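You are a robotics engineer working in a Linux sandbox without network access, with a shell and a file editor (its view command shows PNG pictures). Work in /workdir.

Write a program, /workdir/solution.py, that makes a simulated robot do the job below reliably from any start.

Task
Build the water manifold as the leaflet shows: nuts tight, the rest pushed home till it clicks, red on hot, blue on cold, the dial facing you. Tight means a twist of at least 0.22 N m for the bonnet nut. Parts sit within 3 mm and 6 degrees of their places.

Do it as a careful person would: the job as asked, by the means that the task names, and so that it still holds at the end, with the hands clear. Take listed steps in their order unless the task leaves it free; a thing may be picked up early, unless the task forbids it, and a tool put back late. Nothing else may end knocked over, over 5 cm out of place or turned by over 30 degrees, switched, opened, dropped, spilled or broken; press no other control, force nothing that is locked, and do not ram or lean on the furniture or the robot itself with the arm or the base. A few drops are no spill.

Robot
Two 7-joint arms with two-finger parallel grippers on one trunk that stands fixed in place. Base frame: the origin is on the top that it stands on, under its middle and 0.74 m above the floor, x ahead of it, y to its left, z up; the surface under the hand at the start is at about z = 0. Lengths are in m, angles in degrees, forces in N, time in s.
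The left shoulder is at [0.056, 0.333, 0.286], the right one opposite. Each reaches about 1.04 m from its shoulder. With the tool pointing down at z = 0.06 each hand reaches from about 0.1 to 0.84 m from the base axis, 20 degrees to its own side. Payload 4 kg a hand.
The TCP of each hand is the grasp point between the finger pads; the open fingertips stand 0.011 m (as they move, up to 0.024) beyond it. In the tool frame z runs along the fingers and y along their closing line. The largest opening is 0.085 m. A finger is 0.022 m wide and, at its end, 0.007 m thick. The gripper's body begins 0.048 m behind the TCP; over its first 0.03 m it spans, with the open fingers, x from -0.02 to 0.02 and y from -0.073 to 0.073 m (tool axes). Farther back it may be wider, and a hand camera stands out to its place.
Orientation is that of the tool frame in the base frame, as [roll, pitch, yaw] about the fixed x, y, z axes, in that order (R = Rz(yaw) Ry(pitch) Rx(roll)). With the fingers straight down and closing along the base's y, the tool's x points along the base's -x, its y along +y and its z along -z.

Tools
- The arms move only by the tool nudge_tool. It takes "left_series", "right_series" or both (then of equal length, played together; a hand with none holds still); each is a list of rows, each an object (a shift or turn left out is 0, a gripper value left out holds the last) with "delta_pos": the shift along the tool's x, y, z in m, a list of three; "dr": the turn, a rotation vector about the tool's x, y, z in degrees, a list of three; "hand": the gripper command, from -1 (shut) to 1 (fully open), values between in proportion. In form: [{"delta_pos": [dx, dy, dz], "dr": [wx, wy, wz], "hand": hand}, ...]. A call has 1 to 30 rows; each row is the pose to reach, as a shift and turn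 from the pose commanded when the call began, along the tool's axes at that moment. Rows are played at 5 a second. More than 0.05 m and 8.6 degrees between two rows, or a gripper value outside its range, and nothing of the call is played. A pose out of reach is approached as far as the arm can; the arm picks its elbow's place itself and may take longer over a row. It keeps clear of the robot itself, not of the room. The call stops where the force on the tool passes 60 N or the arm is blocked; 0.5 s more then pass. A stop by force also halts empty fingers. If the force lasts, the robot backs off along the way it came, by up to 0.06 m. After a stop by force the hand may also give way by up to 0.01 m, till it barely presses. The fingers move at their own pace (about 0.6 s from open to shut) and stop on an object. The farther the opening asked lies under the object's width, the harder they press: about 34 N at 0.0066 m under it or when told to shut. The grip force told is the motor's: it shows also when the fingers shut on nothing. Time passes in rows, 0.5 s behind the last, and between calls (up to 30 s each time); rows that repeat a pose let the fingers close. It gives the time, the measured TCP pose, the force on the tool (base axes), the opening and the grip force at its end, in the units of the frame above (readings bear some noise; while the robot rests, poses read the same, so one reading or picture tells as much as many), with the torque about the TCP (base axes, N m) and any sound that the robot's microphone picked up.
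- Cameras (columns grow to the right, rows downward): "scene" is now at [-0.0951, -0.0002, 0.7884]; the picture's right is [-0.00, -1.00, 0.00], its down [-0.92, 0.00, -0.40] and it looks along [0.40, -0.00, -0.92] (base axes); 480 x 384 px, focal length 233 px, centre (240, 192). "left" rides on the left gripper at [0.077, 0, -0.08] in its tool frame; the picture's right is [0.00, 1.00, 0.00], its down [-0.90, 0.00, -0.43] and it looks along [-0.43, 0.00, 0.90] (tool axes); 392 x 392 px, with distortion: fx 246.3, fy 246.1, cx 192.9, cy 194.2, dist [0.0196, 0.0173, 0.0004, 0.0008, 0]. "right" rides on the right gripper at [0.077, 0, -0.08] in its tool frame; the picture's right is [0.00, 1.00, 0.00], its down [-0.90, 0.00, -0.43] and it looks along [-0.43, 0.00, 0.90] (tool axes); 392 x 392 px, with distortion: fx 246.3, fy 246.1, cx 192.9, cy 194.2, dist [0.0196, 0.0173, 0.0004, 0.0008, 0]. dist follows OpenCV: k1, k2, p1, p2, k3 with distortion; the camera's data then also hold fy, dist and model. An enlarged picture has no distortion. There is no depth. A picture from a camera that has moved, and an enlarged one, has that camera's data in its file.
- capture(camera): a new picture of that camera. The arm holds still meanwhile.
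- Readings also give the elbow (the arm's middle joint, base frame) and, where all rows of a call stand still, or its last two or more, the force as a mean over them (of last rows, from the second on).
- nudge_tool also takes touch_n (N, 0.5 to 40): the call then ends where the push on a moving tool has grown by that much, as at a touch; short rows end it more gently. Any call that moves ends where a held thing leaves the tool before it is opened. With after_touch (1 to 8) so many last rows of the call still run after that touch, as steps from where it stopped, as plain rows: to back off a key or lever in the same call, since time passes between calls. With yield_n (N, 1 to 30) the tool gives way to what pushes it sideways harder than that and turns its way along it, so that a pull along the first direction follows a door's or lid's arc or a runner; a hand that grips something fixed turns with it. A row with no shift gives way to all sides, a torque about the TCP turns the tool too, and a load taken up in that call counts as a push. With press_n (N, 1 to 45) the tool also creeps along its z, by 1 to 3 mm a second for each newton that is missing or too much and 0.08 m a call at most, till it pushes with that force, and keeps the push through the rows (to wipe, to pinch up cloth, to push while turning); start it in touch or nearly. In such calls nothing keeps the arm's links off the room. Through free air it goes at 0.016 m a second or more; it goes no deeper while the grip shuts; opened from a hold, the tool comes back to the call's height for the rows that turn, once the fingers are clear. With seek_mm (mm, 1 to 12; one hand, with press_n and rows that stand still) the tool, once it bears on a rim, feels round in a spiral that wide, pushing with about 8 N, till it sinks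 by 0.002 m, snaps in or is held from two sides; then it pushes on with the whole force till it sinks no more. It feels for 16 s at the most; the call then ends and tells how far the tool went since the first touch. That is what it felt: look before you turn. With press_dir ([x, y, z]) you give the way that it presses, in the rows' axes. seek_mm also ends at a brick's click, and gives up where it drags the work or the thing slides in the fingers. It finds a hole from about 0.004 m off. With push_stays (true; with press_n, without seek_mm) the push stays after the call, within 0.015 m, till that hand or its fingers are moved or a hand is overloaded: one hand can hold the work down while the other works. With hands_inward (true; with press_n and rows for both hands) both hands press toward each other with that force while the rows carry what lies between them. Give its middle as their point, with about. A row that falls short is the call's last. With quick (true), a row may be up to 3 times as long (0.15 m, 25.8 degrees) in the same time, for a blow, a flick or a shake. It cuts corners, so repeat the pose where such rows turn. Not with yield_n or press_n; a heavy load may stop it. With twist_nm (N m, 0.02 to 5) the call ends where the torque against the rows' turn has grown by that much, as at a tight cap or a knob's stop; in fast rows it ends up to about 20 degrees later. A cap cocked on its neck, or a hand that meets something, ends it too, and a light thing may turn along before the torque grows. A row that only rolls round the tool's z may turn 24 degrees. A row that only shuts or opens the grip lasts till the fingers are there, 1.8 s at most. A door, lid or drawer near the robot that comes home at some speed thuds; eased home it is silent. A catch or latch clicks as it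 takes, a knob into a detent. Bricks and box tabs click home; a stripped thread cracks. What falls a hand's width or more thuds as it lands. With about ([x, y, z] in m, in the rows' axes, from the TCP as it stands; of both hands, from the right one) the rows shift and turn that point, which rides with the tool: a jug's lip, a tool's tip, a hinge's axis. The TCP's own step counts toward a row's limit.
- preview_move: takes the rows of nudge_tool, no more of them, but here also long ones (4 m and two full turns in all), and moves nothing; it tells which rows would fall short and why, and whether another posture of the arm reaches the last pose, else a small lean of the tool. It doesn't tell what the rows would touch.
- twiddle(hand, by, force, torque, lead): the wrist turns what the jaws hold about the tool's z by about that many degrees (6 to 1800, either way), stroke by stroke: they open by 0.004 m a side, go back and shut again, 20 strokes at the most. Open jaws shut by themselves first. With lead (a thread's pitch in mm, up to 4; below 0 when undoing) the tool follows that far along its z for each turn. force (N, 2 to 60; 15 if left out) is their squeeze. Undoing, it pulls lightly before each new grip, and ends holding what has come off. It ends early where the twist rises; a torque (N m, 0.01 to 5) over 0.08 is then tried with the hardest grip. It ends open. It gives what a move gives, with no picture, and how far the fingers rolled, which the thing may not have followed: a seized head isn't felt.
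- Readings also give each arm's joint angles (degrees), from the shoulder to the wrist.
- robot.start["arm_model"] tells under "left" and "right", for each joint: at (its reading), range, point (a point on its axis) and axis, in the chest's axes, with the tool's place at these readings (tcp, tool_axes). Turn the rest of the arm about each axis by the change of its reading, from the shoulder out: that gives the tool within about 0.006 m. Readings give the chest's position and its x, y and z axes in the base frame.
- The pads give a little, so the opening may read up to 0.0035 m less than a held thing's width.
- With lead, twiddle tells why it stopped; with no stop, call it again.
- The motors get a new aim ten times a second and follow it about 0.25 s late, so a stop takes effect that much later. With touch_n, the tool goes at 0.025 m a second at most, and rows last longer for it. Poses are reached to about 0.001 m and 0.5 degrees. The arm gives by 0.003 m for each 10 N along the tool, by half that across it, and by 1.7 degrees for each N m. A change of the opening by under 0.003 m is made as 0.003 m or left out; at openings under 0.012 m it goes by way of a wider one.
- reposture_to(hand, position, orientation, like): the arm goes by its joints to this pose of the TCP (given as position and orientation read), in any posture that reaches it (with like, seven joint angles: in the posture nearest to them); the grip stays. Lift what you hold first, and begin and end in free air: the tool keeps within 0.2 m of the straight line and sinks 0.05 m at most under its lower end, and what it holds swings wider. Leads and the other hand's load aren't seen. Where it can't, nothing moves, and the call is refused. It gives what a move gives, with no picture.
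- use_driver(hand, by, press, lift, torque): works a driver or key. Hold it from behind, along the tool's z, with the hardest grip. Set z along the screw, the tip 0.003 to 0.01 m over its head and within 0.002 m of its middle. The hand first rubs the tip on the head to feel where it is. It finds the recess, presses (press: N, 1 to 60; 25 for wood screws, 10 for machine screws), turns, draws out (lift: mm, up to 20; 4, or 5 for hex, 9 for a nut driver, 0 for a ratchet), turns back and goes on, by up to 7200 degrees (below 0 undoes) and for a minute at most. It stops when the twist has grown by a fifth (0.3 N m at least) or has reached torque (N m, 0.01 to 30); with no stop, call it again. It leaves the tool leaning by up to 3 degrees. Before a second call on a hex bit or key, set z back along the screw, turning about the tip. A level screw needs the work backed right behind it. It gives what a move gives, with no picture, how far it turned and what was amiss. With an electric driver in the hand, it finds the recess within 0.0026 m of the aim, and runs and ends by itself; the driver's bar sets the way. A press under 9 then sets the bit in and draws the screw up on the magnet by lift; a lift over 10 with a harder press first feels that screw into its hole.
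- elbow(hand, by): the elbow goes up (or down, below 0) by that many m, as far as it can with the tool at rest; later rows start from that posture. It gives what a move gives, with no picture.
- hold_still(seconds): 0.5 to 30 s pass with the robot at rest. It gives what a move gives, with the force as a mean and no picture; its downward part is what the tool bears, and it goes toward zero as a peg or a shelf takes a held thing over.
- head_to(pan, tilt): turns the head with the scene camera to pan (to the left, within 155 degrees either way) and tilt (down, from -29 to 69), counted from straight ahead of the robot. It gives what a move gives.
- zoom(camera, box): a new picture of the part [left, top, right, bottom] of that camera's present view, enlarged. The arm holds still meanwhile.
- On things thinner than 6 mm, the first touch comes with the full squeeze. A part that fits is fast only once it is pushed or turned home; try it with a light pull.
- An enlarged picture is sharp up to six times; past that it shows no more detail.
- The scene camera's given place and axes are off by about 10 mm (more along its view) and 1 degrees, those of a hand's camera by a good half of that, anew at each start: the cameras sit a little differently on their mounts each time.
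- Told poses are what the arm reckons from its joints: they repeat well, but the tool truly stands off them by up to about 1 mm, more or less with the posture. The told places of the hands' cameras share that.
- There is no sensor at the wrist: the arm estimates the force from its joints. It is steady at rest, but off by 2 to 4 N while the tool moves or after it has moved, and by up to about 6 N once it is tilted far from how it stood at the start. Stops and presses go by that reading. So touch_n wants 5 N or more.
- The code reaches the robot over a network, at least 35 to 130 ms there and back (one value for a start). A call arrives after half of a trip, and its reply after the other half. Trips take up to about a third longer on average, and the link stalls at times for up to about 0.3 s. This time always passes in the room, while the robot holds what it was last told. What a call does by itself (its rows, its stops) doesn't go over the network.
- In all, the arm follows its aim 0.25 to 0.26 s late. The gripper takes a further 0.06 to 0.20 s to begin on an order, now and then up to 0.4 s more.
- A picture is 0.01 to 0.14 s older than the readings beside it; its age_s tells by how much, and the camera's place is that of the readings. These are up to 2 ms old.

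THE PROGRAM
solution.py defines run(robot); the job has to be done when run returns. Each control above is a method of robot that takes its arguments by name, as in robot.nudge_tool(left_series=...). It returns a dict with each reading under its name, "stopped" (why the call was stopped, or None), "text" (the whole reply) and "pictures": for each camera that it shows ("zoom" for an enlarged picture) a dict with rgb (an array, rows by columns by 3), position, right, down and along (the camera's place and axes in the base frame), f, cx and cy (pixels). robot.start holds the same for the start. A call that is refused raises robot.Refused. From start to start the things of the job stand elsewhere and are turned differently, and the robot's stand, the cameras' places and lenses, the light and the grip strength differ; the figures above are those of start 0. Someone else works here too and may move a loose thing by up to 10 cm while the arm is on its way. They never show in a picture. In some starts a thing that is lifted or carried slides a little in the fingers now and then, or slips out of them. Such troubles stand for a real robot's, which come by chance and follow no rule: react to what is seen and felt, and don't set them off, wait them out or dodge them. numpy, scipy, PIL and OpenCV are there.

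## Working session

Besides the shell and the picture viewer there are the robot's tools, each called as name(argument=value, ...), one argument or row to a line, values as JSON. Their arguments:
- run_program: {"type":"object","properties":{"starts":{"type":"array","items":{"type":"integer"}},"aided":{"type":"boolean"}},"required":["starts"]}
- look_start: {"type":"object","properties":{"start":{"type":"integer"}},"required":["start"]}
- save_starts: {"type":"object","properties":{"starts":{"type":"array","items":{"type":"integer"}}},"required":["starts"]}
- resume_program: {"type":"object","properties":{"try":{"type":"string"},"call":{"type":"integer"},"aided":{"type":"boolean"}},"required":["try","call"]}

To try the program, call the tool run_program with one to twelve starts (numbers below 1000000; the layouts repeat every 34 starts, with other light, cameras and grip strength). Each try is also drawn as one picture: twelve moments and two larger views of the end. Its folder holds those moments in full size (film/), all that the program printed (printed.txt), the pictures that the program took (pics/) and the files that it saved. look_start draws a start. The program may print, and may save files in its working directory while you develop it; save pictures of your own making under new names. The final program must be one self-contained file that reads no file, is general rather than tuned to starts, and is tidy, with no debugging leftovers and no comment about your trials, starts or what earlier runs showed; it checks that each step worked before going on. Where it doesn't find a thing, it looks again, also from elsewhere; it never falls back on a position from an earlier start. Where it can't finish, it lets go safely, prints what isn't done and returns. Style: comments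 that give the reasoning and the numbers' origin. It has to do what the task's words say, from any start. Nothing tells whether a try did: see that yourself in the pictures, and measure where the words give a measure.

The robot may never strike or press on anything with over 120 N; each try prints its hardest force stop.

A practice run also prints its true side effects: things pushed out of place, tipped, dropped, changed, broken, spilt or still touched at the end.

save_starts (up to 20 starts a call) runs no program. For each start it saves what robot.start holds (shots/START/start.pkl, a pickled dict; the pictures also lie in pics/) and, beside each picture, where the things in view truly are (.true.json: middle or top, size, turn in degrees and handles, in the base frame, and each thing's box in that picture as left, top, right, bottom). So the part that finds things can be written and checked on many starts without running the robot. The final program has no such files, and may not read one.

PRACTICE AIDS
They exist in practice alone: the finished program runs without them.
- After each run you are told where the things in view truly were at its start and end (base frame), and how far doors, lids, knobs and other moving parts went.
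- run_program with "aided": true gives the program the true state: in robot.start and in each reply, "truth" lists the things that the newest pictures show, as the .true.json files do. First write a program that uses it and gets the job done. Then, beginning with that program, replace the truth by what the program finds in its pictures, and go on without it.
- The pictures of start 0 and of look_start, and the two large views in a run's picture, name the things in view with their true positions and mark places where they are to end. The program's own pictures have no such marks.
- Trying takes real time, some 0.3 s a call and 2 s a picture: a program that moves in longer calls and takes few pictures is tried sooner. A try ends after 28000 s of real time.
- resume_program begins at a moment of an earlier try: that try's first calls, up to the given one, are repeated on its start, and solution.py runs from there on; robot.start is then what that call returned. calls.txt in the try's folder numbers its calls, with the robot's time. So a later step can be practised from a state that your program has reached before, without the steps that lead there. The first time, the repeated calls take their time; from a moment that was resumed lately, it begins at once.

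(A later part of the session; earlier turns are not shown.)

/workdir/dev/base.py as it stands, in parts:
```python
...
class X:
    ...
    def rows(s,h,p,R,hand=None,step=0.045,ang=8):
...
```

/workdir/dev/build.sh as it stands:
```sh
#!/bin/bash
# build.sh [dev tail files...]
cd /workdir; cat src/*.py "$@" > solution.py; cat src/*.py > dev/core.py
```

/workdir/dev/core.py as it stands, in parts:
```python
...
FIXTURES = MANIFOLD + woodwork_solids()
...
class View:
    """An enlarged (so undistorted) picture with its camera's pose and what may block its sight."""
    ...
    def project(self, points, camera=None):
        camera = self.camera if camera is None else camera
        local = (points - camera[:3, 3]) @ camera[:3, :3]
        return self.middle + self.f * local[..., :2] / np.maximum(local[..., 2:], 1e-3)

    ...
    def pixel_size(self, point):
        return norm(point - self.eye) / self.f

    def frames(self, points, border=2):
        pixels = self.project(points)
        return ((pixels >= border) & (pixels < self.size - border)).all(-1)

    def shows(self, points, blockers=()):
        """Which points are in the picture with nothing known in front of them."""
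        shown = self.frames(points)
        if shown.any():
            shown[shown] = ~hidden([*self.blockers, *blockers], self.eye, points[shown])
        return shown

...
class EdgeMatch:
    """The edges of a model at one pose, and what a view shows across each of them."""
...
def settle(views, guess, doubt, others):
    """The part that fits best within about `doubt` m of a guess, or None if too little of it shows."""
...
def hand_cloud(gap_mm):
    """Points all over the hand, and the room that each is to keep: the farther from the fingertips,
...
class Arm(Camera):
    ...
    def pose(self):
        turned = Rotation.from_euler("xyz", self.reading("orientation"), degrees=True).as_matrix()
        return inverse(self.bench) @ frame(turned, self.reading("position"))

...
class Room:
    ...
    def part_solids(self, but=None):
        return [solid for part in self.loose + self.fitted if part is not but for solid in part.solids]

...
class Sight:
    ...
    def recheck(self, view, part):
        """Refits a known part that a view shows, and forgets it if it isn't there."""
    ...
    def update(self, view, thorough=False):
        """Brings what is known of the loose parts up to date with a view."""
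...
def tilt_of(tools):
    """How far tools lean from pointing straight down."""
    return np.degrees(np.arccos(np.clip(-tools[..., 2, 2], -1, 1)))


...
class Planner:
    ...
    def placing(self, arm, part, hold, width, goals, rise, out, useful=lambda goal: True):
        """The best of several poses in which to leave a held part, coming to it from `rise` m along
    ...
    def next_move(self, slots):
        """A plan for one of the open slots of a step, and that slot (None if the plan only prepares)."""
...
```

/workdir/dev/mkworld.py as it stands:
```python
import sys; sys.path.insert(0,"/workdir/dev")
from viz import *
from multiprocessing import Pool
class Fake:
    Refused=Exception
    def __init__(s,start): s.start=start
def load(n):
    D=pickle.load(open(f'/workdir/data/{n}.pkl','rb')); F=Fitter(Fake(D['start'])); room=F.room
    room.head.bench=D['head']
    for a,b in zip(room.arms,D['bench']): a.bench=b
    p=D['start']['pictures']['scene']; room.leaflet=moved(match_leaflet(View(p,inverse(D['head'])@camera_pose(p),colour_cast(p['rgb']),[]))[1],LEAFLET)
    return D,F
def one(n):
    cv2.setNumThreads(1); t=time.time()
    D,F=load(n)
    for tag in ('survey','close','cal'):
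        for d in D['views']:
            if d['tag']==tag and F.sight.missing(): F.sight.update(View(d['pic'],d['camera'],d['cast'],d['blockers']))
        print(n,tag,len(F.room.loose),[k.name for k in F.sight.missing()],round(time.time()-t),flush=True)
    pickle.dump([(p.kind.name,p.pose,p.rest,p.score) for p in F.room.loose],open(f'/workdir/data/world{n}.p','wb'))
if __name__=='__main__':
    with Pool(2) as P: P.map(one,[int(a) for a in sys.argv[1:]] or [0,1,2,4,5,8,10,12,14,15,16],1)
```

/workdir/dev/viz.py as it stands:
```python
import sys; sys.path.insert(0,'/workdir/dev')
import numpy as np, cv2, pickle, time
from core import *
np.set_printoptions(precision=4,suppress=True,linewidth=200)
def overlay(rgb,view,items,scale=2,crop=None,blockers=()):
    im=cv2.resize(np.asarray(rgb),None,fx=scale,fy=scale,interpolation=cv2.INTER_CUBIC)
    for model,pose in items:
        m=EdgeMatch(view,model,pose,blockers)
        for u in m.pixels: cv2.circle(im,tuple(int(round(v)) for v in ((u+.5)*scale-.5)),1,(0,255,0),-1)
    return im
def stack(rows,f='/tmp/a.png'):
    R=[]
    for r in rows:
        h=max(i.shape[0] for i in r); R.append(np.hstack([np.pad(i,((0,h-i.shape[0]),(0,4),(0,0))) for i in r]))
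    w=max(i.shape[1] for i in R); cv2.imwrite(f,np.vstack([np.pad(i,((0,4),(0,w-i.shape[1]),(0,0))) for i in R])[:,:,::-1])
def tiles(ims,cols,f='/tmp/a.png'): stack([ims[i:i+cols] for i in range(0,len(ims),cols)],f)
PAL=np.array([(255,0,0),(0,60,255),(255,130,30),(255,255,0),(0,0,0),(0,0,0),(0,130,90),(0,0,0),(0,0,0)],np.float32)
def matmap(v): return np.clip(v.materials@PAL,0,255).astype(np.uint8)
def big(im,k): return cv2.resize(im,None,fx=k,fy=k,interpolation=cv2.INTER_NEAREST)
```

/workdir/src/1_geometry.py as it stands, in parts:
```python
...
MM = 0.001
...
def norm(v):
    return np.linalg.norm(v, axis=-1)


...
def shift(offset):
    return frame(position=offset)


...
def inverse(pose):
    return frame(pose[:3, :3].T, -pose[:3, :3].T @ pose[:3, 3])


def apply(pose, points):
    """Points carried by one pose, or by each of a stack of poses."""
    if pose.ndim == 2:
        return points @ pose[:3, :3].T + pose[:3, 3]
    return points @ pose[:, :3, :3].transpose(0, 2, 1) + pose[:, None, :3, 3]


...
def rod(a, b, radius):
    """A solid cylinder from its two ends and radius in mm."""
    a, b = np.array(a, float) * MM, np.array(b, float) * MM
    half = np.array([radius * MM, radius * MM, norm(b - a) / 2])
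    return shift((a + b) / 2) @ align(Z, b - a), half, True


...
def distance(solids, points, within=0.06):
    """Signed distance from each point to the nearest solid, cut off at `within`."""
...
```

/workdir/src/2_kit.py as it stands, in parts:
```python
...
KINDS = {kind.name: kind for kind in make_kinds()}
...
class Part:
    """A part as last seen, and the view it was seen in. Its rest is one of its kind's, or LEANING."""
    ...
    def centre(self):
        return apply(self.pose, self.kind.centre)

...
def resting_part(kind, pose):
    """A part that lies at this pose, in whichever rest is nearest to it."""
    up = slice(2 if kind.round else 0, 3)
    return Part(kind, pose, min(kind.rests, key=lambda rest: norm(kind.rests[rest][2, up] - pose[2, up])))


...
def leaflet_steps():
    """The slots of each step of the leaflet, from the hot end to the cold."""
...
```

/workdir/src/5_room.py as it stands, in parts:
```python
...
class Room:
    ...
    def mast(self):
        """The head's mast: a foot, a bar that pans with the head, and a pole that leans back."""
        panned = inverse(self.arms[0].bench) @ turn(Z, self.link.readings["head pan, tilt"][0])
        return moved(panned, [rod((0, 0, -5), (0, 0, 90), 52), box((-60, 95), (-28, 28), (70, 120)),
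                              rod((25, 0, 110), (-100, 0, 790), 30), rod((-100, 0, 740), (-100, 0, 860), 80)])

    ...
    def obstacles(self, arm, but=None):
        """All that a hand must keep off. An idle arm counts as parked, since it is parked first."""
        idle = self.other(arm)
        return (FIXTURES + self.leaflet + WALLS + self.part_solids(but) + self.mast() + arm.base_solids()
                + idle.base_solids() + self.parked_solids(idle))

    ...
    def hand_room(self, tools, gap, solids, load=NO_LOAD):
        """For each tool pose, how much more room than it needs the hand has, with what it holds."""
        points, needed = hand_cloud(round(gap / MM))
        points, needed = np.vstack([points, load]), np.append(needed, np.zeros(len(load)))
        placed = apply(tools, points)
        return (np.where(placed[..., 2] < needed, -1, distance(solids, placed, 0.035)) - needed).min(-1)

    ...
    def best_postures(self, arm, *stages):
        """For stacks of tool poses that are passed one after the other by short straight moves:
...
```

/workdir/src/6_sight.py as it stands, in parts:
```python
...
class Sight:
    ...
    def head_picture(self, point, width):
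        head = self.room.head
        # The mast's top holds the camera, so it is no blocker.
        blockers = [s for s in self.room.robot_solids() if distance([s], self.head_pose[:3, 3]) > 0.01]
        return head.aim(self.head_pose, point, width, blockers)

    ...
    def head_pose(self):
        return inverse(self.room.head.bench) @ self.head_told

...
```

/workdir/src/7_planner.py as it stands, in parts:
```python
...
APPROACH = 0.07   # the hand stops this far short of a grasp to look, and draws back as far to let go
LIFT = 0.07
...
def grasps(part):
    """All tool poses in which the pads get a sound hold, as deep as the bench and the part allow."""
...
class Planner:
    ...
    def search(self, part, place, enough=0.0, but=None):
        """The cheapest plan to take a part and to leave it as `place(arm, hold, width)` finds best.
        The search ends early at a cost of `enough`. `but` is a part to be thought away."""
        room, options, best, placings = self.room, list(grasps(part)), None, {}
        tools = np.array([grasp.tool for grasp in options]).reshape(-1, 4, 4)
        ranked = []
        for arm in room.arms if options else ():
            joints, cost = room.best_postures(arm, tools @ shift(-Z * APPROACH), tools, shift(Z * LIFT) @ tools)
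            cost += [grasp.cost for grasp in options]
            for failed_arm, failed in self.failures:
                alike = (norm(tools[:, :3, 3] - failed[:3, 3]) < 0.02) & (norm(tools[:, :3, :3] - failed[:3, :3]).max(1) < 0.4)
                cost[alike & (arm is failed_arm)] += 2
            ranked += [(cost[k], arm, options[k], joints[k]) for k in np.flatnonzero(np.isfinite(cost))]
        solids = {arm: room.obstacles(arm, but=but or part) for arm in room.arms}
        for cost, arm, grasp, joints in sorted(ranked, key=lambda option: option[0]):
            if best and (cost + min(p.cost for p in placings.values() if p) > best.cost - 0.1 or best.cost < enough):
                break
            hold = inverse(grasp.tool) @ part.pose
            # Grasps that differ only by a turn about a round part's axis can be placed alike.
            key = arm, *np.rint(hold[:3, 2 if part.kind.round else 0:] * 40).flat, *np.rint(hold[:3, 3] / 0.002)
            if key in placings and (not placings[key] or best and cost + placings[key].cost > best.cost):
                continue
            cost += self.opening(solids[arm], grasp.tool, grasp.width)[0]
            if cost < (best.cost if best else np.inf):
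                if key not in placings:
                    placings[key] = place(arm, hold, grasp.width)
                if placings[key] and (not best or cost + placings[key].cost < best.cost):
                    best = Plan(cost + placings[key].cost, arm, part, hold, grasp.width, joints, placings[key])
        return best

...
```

```bash
cd /workdir && cat > /tmp/rem.py <<'E'
import sys; sys.path.insert(0,"/workdir/dev")
from mkworld import *
import core
def one(n):
  cv2.setNumThreads(1)
  D,F=load(n); ims=[]
  for tag in ('survey','close','cal'):
    for i,d in enumerate(D['views']):
        if d['tag']!=tag: continue
        v=View(d['pic'],d['camera'],d['cast'],d['blockers']); before=list(F.room.loose)
        if tag=='survey': F.sight.update(v)
        else:
            for p in before: F.sight.recheck(v,p)
        for p in before:
            if p not in F.room.loose:
                others=F.room.leaflet+F.room.part_solids(); q=settle([v],p,0.003,others)
                S=150; u=v.project(p.centre); k=S/2/((p.kind.radius+0.018)/v.pixel_size(p.centre)); A=np.array([[k,0,S/2-k*u[0]],[0,k,S/2-k*u[1]]]); im=cv2.warpAffine(d['pic']['rgb'],A,(S,S),flags=cv2.INTER_CUBIC)
                for x in EdgeMatch(v,p.kind,(q or p).pose,FIXTURES).pixels: x,y=np.rint(A@[*x,1]).astype(int); im[y:y+1,x:x+1]=(0,255,0)
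                cv2.putText(im,f"{n}/{i} {p.kind.family[:4]} {p.score:.2f} {q.score if q else -1:.2f}",(1,10),0,0.36,(255,255,0)); ims.append(im)
                if tag!='survey': F.room.loose.append(p)
        if tag=='survey' and n==0: print(i,len(F.room.loose),v.eye)
  return ims
with Pool(2) as P: tiles(sum(P.map(one,[0,1,2,10,12,14,15,16],1),[]),10)
E
python /tmp/rem.py
```

```text
10 0 [-0.4762 -0.0434  0.806 ]
11 0 [-0.4762 -0.0434  0.806 ]
12 0 [-0.4762 -0.0434  0.806 ]
13 0 [-0.4762 -0.0434  0.806 ]
14 0 [-0.4762 -0.0434  0.806 ]
15 0 [-0.4762 -0.0434  0.806 ]
```

View /tmp/a.png

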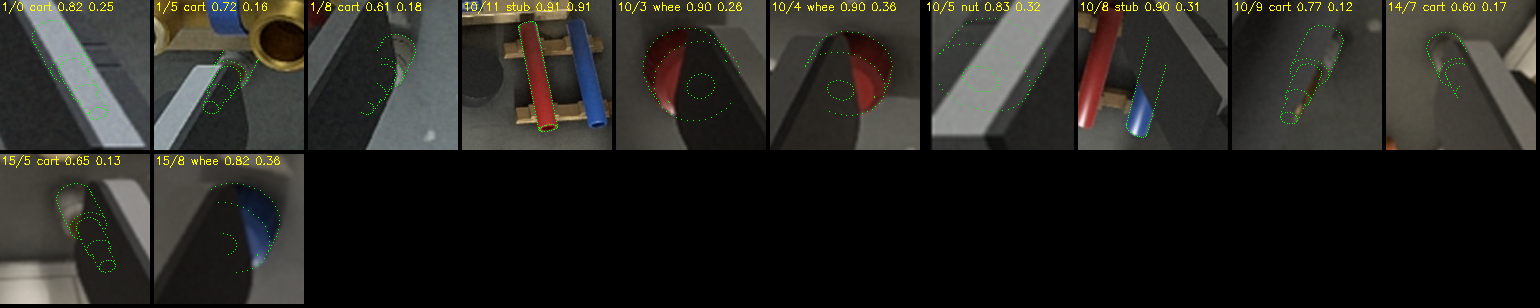

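```bash
cd /workdir && cat > /tmp/z.py <<'E'
import sys; sys.path.insert(0,"/workdir/dev")
from mkworld import *
D,F=load(0); d=D['views'][11]; v=View(d['pic'],d['camera'],d['cast'],d['blockers'])
print([ (round(float(distance([s],v.eye)),3)) for s in v.blockers], v.shows(F.sight.grid).sum(), v.frames(F.sight.grid).sum())
E
python /tmp/z.py; cat > dev/offplan.py <<'E'
import sys; sys.path.insert(0,"/workdir/dev")
from mkworld import *
def one(n):
    cv2.setNumThreads(1); D,F=load(n); room=F.room; out=[]; T=time.time()
    room.loose=[Part(KINDS[k],p,r,s) for k,p,r,s in pickle.load(open(f'/workdir/data/world{n}.p','rb'))]
    for slots in leaflet_steps():
        row=[]
        for _ in range(10):
            if not any(p.kind is s.kind for p in room.loose for s in slots): break
            t=time.time()
            try: plan,slot=F.planner.next_move(slots)
            except Setback as e:
                row.append(f"FAIL({time.time()-t:.0f}s) {[(p.rest,p.centre.round(3).tolist(),p.pose[:2,2].round(2).tolist()) for p in room.loose if p.kind.family==slots[0].kind.family]}"); break
            tool=plan.part.pose@inverse(plan.hold); room.loose.remove(plan.part)
            row.append(f"{'' if slot else 'STAGE '}{plan.arm.name[0]}{plan.cost:.1f} t{tilt_of(tool):.0f}/{tilt_of(plan.placing.goal@inverse(plan.hold)):.0f} {time.time()-t:.0f}s")
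            if slot: slots.remove(slot); room.fitted.append(Part(slot.kind,slot.pose))
            else: room.loose.append(resting_part(plan.part.kind,plan.placing.goal))
        if row: out.append(f"{plan.part.kind.family[:4] if 'FAIL' not in row[0] else slots[0].kind.family}: "+', '.join(row))
    print(n,f'{time.time()-T:.0f}s',' | '.join(out),flush=True)
if __name__=='__main__':
    with Pool(2) as P: P.map(one,[int(a) for a in sys.argv[1:]] or [0,1,2,4,5,8,10,12,14,15,16],1)
E
timeout 550 python dev/offplan.py
```

```text
[0.06, 0.06, 0.016, 0.06, 0.06, 0.06, 0.06, 0.06, 0.06, 0.06, 0.06, 0.06, 0.06, 0.06, 0.06, 0.06, 0.06, 0.06, 0.06, 0.06, 0.06, 0.06, 0.06, 0.06, 0.06, 0.06, 0.06, 0.06, 0.06, 0.06, 0.06, 0.06, 0.06, 0.06, 0.06, 0.06, 0.06, 0.06, 0.06, 0.06, 0.06] 0 371
0 2s cart: r0.9 t0/0 0s, r0.9 t0/0 0s, l0.9 t0/0 0s, l1.4 t15/15 0s | nut: l0.6 t15/15 0s, r1.3 t30/30 0s, l0.6 t15/15 0s | whee: l2.5 t45/45 0s, r0.2 t0/0 0s, r0.7 t15/15 0s | stub: r0.0 t0/0 0s, l0.1 t0/15 0s, r0.2 t0/0 0s
1 4s cart: l0.9 t0/0 0s, r0.1 t0/0 0s | nut: r0.3 t0/0 0s, l0.3 t0/0 0s, l0.3 t0/0 0s | whee: l0.2 t0/0 0s, l0.6 t15/15 0s, r0.3 t0/0 0s | stub: r0.3 t0/0 0s, r0.4 t0/30 1s, l3.9 t21/15 1s, FAIL(1s) [('lying', [-0.136, -0.202, 0.016], [-1.0, -0.0])] | arre: l5.1 t0/90 1s
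2 9s cart: l1.1 t15/15 0s, l1.1 t15/15 0s | nut: l0.3 t0/0 0s, r0.3 t0/0 0s, r0.3 t0/0 0s | whee: l0.2 t0/0 0s, l0.3 t0/0 0s, r0.2 t0/0 0s, STAGE r2.7 t30/60 1s, l2.4 t30/60 0s | stub: r0.1 t0/0 0s, l0.6 t15/0 0s, r0.5 t0/30 0s, l1.2 t15/15 0s | arre: r3.2 t15/75 1s | gaug: STAGE r0.0 t0/0 4s, r3.8 t45/47 1s
4 12s cart: r1.1 t15/15 0s, r0.9 t0/0 0s, r0.9 t0/0 0s, r1.1 t15/15 0s | nut: r0.3 t0/0 0s, l0.3 t0/0 0s, l0.6 t15/15 0s, r0.3 t0/0 0s | whee: r0.9 t15/15 0s, r0.2 t0/0 0s, r0.6 t15/15 0s, r0.4 t0/0 0s | stub: r0.8 t0/30 1s, r0.1 t0/0 1s, FAIL(4s) [('lying', [-0.137, 0.204, 0.016], [-1.0, 0.0]), ('lying', [-0.137, 0.247, 0.016], [-1.0, 0.0])] | arre: r3.3 t30/60 0s, r4.2 t0/90 0s | gaug: STAGE r0.2 t15/15 3s, r5.4 t45/52 1s
5 7s cart: l0.9 t0/0 0s, l0.9 t0/0 0s, l1.1 t15/15 0s, l0.9 t0/0 0s | nut: l0.3 t0/0 0s, r0.3 t0/0 0s, r0.3 t0/0 0s, l0.3 t0/0 0s | whee: r1.3 t30/30 0s, l0.3 t0/0 0s, r1.3 t30/30 0s, l0.6 t15/15 0s | stub: r0.0 t0/0 0s, l0.1 t0/15 0s, r0.2 t0/0 0s, l0.0 t0/0 0s | arre: l5.5 t0/90 1s, l6.9 t15/90 0s | gaug: STAGE l0.2 t15/15 3s, l5.0 t45/52 1s
10 14s cart: r1.1 t15/15 0s, r0.9 t0/0 0s, l2.2 t45/45 0s | nut: l0.9 t15/15 0s, l0.3 t0/0 0s, r0.3 t0/0 0s | whee: r0.2 t0/0 0s, r1.3 t30/30 1s, STAGE r2.5 t30/60 1s, l6.8 t21/75 0s | stub: r0.2 t0/0 0s, l0.7 t0/0 0s, r0.1 t0/15 0s | arre: l4.1 t0/90 1s, r8.5 t15/90 0s | gaug: STAGE l1.7 t0/0 7s, l2.6 t60/30 2s
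8 17s cart: r1.1 t15/15 0s, l0.9 t0/0 0s, l0.9 t0/0 0s | nut: l0.6 t15/15 0s, l0.3 t0/0 0s, l0.3 t0/0 0s, r0.3 t0/0 0s | whee: r1.3 t30/30 0s, l1.3 t30/30 0s, r0.6 t15/15 0s, l0.6 t15/15 0s | stub: r0.0 t0/0 0s, l0.1 t0/15 0s, r0.2 t0/0 0s, l0.0 t0/0 0s | arre: l6.4 t15/90 4s, FAIL(3s) [('lying', [0.083, 0.13, 0.013], [0.31, 0.95])] | gaug: STAGE r0.2 t15/15 6s, l3.4 t45/45 2s
14 9s cart: l1.1 t15/15 0s, r0.9 t0/0 0s, r0.9 t0/0 0s | nut: l1.6 t30/30 2s, l0.3 t0/0 0s, r0.8 t15/15 0s, r0.3 t0/0 0s | whee: r0.2 t0/0 0s, r0.2 t0/0 0s | stub: r0.3 t0/0 0s, l0.4 t0/0 0s, r0.3 t0/15 0s, l0.6 t15/0 0s | arre: l4.0 t0/90 0s, r5.8 t0/90 0s | gaug: STAGE r0.0 t0/0 4s, r3.9 t45/47 1s
12 11s cart: r1.1 t15/15 0s, r1.0 t0/0 0s | nut: l0.6 t15/15 0s, l0.3 t0/0 0s, r0.3 t0/0 0s, r0.3 t0/0 0s | whee: r0.6 t15/15 0s, STAGE r3.5 t30/60 1s, r3.5 t15/75 0s | stub: r0.7 t15/15 0s, l0.5 t0/30 0s, r1.0 t15/0 0s, l0.0 t0/0 0s | arre: r4.7 t0/90 0s, l5.3 t0/90 0s | gaug: STAGE l0.0 t0/0 7s, r3.5 t45/52 2s
15 2s cart: l0.9 t0/0 0s, r0.9 t0/0 0s, l1.1 t0/0 0s | nut: l0.6 t15/15 0s, l0.3 t0/0 0s, l0.6 t15/15 0s, r0.4 t0/0 0s | whee: l0.6 t15/15 0s, r0.2 t0/0 0s | stub: r0.0 t0/0 0s, l0.6 t15/0 0s, r0.5 t0/30 0s, l1.2 t15/15 0s | arre: l3.4 t30/60 1s, r7.3 t15/90 0s | gaug: r1.0 t30/30 0s
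16 4s cart: r2.2 t30/30 0s, l0.9 t0/0 0s | nut: l0.6 t15/15 0s, r0.4 t0/0 0s, r1.3 t30/30 0s, l0.3 t0/0 0s | whee: r0.6 t15/15 0s, r0.4 t0/0 0s, l0.2 t0/0 0s, l0.2 t0/0 0s | stub: r0.7 t15/15 0s, l0.5 t0/30 0s, r0.9 t15/0 0s, l0.0 t0/0 0s | arre: l4.3 t0/90 0s, r4.7 t0/90 0s | gaug: l5.9 t45/80 1s
```

```bash
cd /workdir && python - <<'E'
p='src/5_room.py'; s=open(p).read()
s=s.replace('''rod((25, 0, 110), (-100, 0, 790), 30), rod((-100, 0, 740), (-100, 0, 860), 80)])''','''rod((25, 0, 110), (-38, 0, 450), 30), rod((-38, 0, 450), (-100, 0, 790), 30),
                              rod((-100, 0, 740), (-100, 0, 860), 80)])''')
open(p,'w').write(s)
p='src/6_sight.py'; s=open(p).read()
s=s.replace("if distance([s], self.head_pose[:3, 3]) > 0.01]","if distance([s], self.head_pose[:3, 3], 0.2) > 0.15]")
open(p,'w').write(s)
p='src/7_planner.py'; s=open(p).read()
s=s.replace("if best and (cost + min(p.cost for p in placings.values() if p) > best.cost - 0.1 or best.cost < enough):","if best and best.cost < max(cost + 0.2, enough):")
open(p,'w').write(s)
E
dev/build.sh; cat > dev/why.py <<'E'
import sys; sys.path.insert(0,"/workdir/dev")
from mkworld import *
def why(F,part,top=4):
    room=F.room; G=list(grasps(part)); tools=np.array([g.tool for g in G]); rows=[]
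    for arm in room.arms:
        j,c=room.best_postures(arm,tools@shift(-Z*APPROACH),tools,shift(Z*LIFT)@tools); sol=room.obstacles(arm,part)
        print(' ',arm.name,'postures',np.isfinite(c).sum(),'of',len(c))
        for k in np.flatnonzero(np.isfinite(c)):
            g=G[k]; T=np.array([g.tool@shift(-Z*APPROACH*s) for s in (0,.15,.35,.65,1)]+[shift(Z*LIFT*s)@g.tool for s in (.2,.5,1)])
            r=room.hand_room(T,g.width+0.005,sol); rows.append((r.min(),arm,g,T[r.argmin()],r.argmin(),c[k],sol))
    for r,arm,g,T,i,c,sol in sorted(rows,key=lambda r:-r[0])[:top]:
        P,need=hand_cloud(round(g.width/MM+5)); d=np.array([distance([s],apply(T,P))-need for s in sol]); si,pi=np.unravel_index(d.argmin(),d.shape)
        print(f'  {arm.name} room {r*1000:.1f} stage {i} cost {c:.1f} toolz {g.tool[:3,2].round(2)} hand pt {(P[pi]*1000).round()} need {need[pi]*1000:.0f} solid {(sol[si][0][:3,3]*1000).round()} {(sol[si][1]*1000).round()}')
if __name__=='__main__':
  for n,c,step in ((1,(-0.136,-0.202),3),(4,(-0.137,0.204),3),(4,(-0.137,0.247),3),(8,(0.083,0.13),4)):
    D,F=load(n); room=F.room; S=leaflet_steps(); room.fitted=[Part(s.kind,s.pose) for st in S[:step] for s in st]; done={p.kind for p in room.fitted}
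    room.loose=[Part(KINDS[k],p,r,s) for k,p,r,s in pickle.load(open(f'/workdir/data/world{n}.p','rb')) if KINDS[k] not in done]
    part=min(room.loose,key=lambda p:norm(p.centre[:2]-c)); print(n,part.kind.name,part.centre,[apply(inverse(a.bench),a.shoulder).round(3) for a in room.arms],inverse(room.arms[0].bench)[:3,3],room.link.readings['head pan, tilt']); why(F,part)
E
python dev/why.py; ls runs/01[236]*/pics | head -40
```

```text
1 red pipe stub [-0.1361 -0.2021  0.016 ] [array([-0.264,  0.435,  0.286]), array([-0.265, -0.224,  0.286])] [-0.3247  0.1054  0.0003] [-7.2, 68.8]
  left postures 30 of 108
  right postures 28 of 108
  right room 5.0 stage 2 cost 1.0 toolz [-0.5  -0.   -0.87] hand pt [ -38.   70. -102.] need 9 solid [   0. -135.  110.] [20. 20.  8.]
  left room 2.6 stage 7 cost 0.0 toolz [ 0.   -0.26 -0.97] hand pt [ -55.   25. -121.] need 10 solid [-265. -224.  283.] [70. 70. 58.]
  left room 2.5 stage 0 cost 0.0 toolz [-0.26 -0.25 -0.93] hand pt [-11.  11.  10.] need 1 solid [-107. -190.    8.] [6. 2. 8.]
  left room 1.7 stage 0 cost 0.0 toolz [ 0.   -0.26 -0.97] hand pt [ 11. -24.  18.] need 0 solid [-107. -224.    2.] [ 6. 44.  7.]
4 red pipe stub [-0.1367  0.2036  0.016 ] [array([0.101, 0.546, 0.286]), array([-0.366,  0.078,  0.286])] [-0.1747  0.3554  0.0003] [-13.2, 64.9]
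  left postures 63 of 108
  right postures 46 of 108
  left room 2.9 stage 0 cost 0.0 toolz [-0.26  0.25 -0.93] hand pt [-11. -11.  10.] need 1 solid [-107.  190.    8.] [6. 2. 8.]
  right room 2.9 stage 0 cost 0.3 toolz [-0.26  0.25 -0.93] hand pt [-11. -11.  10.] need 1 solid [-107.  190.    8.] [6. 2. 8.]
  left room 2.5 stage 5 cost 0.0 toolz [-0.26  0.25 -0.93] hand pt [ 20.  74. -48.] need 5 solid [-165.  340.   95.] [78. 28. 25.]
  right room 2.5 stage 5 cost 0.5 toolz [-0.26  0.25 -0.93] hand pt [ 20.  74. -48.] need 5 solid [-165.  340.   95.] [78. 28. 25.]
4 blue pipe stub [-0.1368  0.2474  0.016 ] [array([0.101, 0.546, 0.286]), array([-0.366,  0.078,  0.286])] [-0.1747  0.3554  0.0003] [-13.2, 64.9]
  left postures 64 of 108
  right postures 48 of 108
  right room -12.1 stage 7 cost 0.0 toolz [-0.71 -0.18 -0.68] hand pt [ 15.  42. -14.] need 3 solid [-165.  340.   95.] [78. 28. 25.]
  right room -12.1 stage 7 cost 0.0 toolz [-0.71 -0.18 -0.68] hand pt [-15. -42. -14.] need 3 solid [-165.  340.   95.] [78. 28. 25.]
  right room -12.9 stage 6 cost 0.2 toolz [-0.71  0.   -0.71] hand pt [ 15.  42. -14.] need 3 solid [-165.  340.   95.] [78. 28. 25.]
  right room -13.8 stage 2 cost 0.3 toolz [-0.87 -0.13 -0.48] hand pt [-38. -53. -91.] need 8 solid [  0. 200.  63.] [13. 13. 17.]
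8 hammer arrester [0.0827 0.1303 0.013 ] [array([-0.314,  0.285,  0.286]), array([-0.314, -0.376,  0.286])] [-0.3754 -0.0452  0.0006] [2.6, 65.1]
  left postures 162 of 162
  right postures 92 of 162
  left room -1.4 stage 0 cost 0.2 toolz [-0.04 -0.73 -0.68] hand pt [-38. -70. -80.] need 7 solid [224.  67. 116.] [ 22. 214. 165.]
  left room -3.5 stage 0 cost 0.0 toolz [-0.15 -0.48 -0.87] hand pt [ 20.  74. -48.] need 5 solid [224.  67. 116.] [ 22. 214. 165.]
  left room -3.5 stage 0 cost 0.0 toolz [-0.15 -0.48 -0.87] hand pt [-20. -74. -48.] need 5 solid [224.  67. 116.] [ 22. 214. 165.]
  left room -3.7 stage 0 cost 0.0 toolz [-0.08 -0.25 -0.97] hand pt [ 20.  68. -30.] need 4 solid [224.  67. 116.] [ 22. 214. 165.]
runs/012_start0/pics:
134_zoom.json
134_zoom.png
136_zoom.json
136_zoom.png
137_zoom.json
137_zoom.png

runs/013_start0/pics:
000_left.json
000_left.png
000_right.json
000_right.png
000_scene.json
000_scene.png
004_zoom.json
004_zoom.png
006_zoom.json
006_zoom.png
008_zoom.json
008_zoom.png
010_zoom.json
010_zoom.png
012_zoom.json
012_zoom.png
014_zoom.json
014_zoom.png
015_zoom.json
015_zoom.png
016_zoom.json
016_zoom.png
020_zoom.json
020_zoom.png
023_zoom.json
023_zoom.png

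runs/016_start0/pics:
000_left.json
000_left.png
000_right.json
```

```bash
cd /workdir && ls -la . src dev runs | head -100 && wc -l src/*.py && cat dev/build.sh
```

```text
.:
total 148
drwxr-xr-x  9 agent agent   4096 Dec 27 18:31 .
drwxr-xr-x 22 root  root    4096 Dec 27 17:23 ..
drwxr-xr-x  2 agent agent   4096 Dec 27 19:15 data
drwxr-xr-x  2 agent agent   4096 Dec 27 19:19 dev
drwxr-xr-x  2 agent agent   4096 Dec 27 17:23 pics
drwxr-xr-x 27 agent agent   4096 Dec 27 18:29 runs
drwxr-xr-x 19 agent agent   4096 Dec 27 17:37 shots
-rw-r--r--  1 agent agent 107153 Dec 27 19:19 solution.py
drwxr-xr-x  2 agent agent   4096 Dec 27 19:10 src
drwxr-xr-x  3 agent agent   4096 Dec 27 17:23 start0

dev:
total 10132
drwxr-xr-x 2 agent agent     4096 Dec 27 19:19 .
drwxr-xr-x 9 agent agent     4096 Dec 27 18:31 ..
-rw-r--r-- 1 agent agent     3018 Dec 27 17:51 ba.py
-rw-r--r-- 1 agent agent     4748 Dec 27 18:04 base.py
-rwxr-xr-x 1 agent agent      116 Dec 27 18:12 build.sh
-rw-r--r-- 1 agent agent 10178236 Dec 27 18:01 cal0.pkl
-rw-r--r-- 1 agent agent     2361 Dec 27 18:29 collect.py
-rw-r--r-- 1 agent agent   107153 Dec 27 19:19 core.py
-rw-r--r-- 1 agent agent     2804 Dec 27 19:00 evalfind.py
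-rw-r--r-- 1 agent agent     1574 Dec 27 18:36 extra.pkl
-rw-r--r-- 1 agent agent     1134 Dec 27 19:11 mkworld.py
-rw-r--r-- 1 agent agent     1474 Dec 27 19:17 offplan.py
-rw-r--r-- 1 agent agent      681 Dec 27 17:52 ortho.py
-rw-r--r-- 1 agent agent      998 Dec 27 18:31 recal.py
-rw-r--r-- 1 agent agent     3399 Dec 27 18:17 refine.py
-rw-r--r-- 1 agent agent     3140 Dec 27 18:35 refkind.py
-rwxr-xr-x 1 agent agent      439 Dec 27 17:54 show.py
-rw-r--r-- 1 agent agent     1313 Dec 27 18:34 showrec.py
-rw-r--r-- 1 agent agent     3402 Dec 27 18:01 sweep.py
-rwxr-xr-x 1 agent agent      772 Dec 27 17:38 tile.py
-rw-r--r-- 1 agent agent     1165 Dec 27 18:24 viz.py
-rw-r--r-- 1 agent agent     1782 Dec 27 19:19 why.py

runs:
total 108
drwxr-xr-x 27 agent agent 4096 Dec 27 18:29 .
drwxr-xr-x  9 agent agent 4096 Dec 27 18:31 ..
drwxr-xr-x  3 agent agent 4096 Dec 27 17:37 002_start1
drwxr-xr-x  4 agent agent 4096 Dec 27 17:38 003_start0
drwxr-xr-x  4 agent agent 4096 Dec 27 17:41 004_start0
drwxr-xr-x  4 agent agent 4096 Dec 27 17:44 005_start0
drwxr-xr-x  4 agent agent 4096 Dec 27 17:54 006_start0
drwxr-xr-x  4 agent agent 4096 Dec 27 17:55 007_start0
drwxr-xr-x  4 agent agent 4096 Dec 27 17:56 008_start0
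drwxr-xr-x  4 agent agent 4096 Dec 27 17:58 009_start0
drwxr-xr-x  4 agent agent 4096 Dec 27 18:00 010_start0
drwxr-xr-x  4 agent agent 4096 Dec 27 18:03 011_start0
drwxr-xr-x  4 agent agent 4096 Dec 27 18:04 012_start0
drwxr-xr-x  4 agent agent 4096 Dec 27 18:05 013_start0
drwxr-xr-x  4 agent agent 4096 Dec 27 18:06 014_start0
drwxr-xr-x  4 agent agent 4096 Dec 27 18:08 015_start0
drwxr-xr-x  4 agent agent 4096 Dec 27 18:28 016_start0
drwxr-xr-x  4 agent agent 4096 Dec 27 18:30 017_start1
drwxr-xr-x  4 agent agent 4096 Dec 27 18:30 017_start10
drwxr-xr-x  4 agent agent 4096 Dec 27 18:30 017_start12
drwxr-xr-x  4 agent agent 4096 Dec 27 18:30 017_start14
drwxr-xr-x  4 agent agent 4096 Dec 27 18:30 017_start15
drwxr-xr-x  4 agent agent 4096 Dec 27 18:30 017_start16
drwxr-xr-x  4 agent agent 4096 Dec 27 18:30 017_start2
drwxr-xr-x  4 agent agent 4096 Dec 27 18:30 017_start4
drwxr-xr-x  4 agent agent 4096 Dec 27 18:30 017_start5
drwxr-xr-x  4 agent agent 4096 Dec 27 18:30 017_start8

src:
total 140
drwxr-xr-x 2 agent agent  4096 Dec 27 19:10 .
drwxr-xr-x 9 agent agent  4096 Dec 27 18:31 ..
-rw-r--r-- 1 agent agent  5813 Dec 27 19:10 1_geometry.py
-rw-r--r-- 1 agent agent 15338 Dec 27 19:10 2_kit.py
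-rw-r--r-- 1 agent agent 13076 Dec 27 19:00 3_vision.py
-rw-r--r-- 1 agent agent 13006 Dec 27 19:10 3b_finder.py
-rw-r--r-- 1 agent agent 12569 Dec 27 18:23 4_robot.py
-rw-r--r-- 1 agent agent  8461 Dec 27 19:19 5_room.py
-rw-r--r-- 1 agent agent 12412 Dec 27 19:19 6_sight.py
-rw-r--r-- 1 agent agent 13395 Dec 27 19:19 7_planner.py
-rw-r--r-- 1 agent agent 13083 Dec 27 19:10 8_fitter.py
   157 src/1_geometry.py
   291 src/2_kit.py
   254 src/3_vision.py
   225 src/3b_finder.py
   253 src/4_robot.py
   149 src/5_room.py
   228 src/6_sight.py
   227 src/7_planner.py
   251 src/8_fitter.py
  2035 total
#!/bin/bash
# build.sh [dev tail files...]
cd /workdir; cat src/*.py "$@" > solution.py; cat src/*.py > dev/core.py
```

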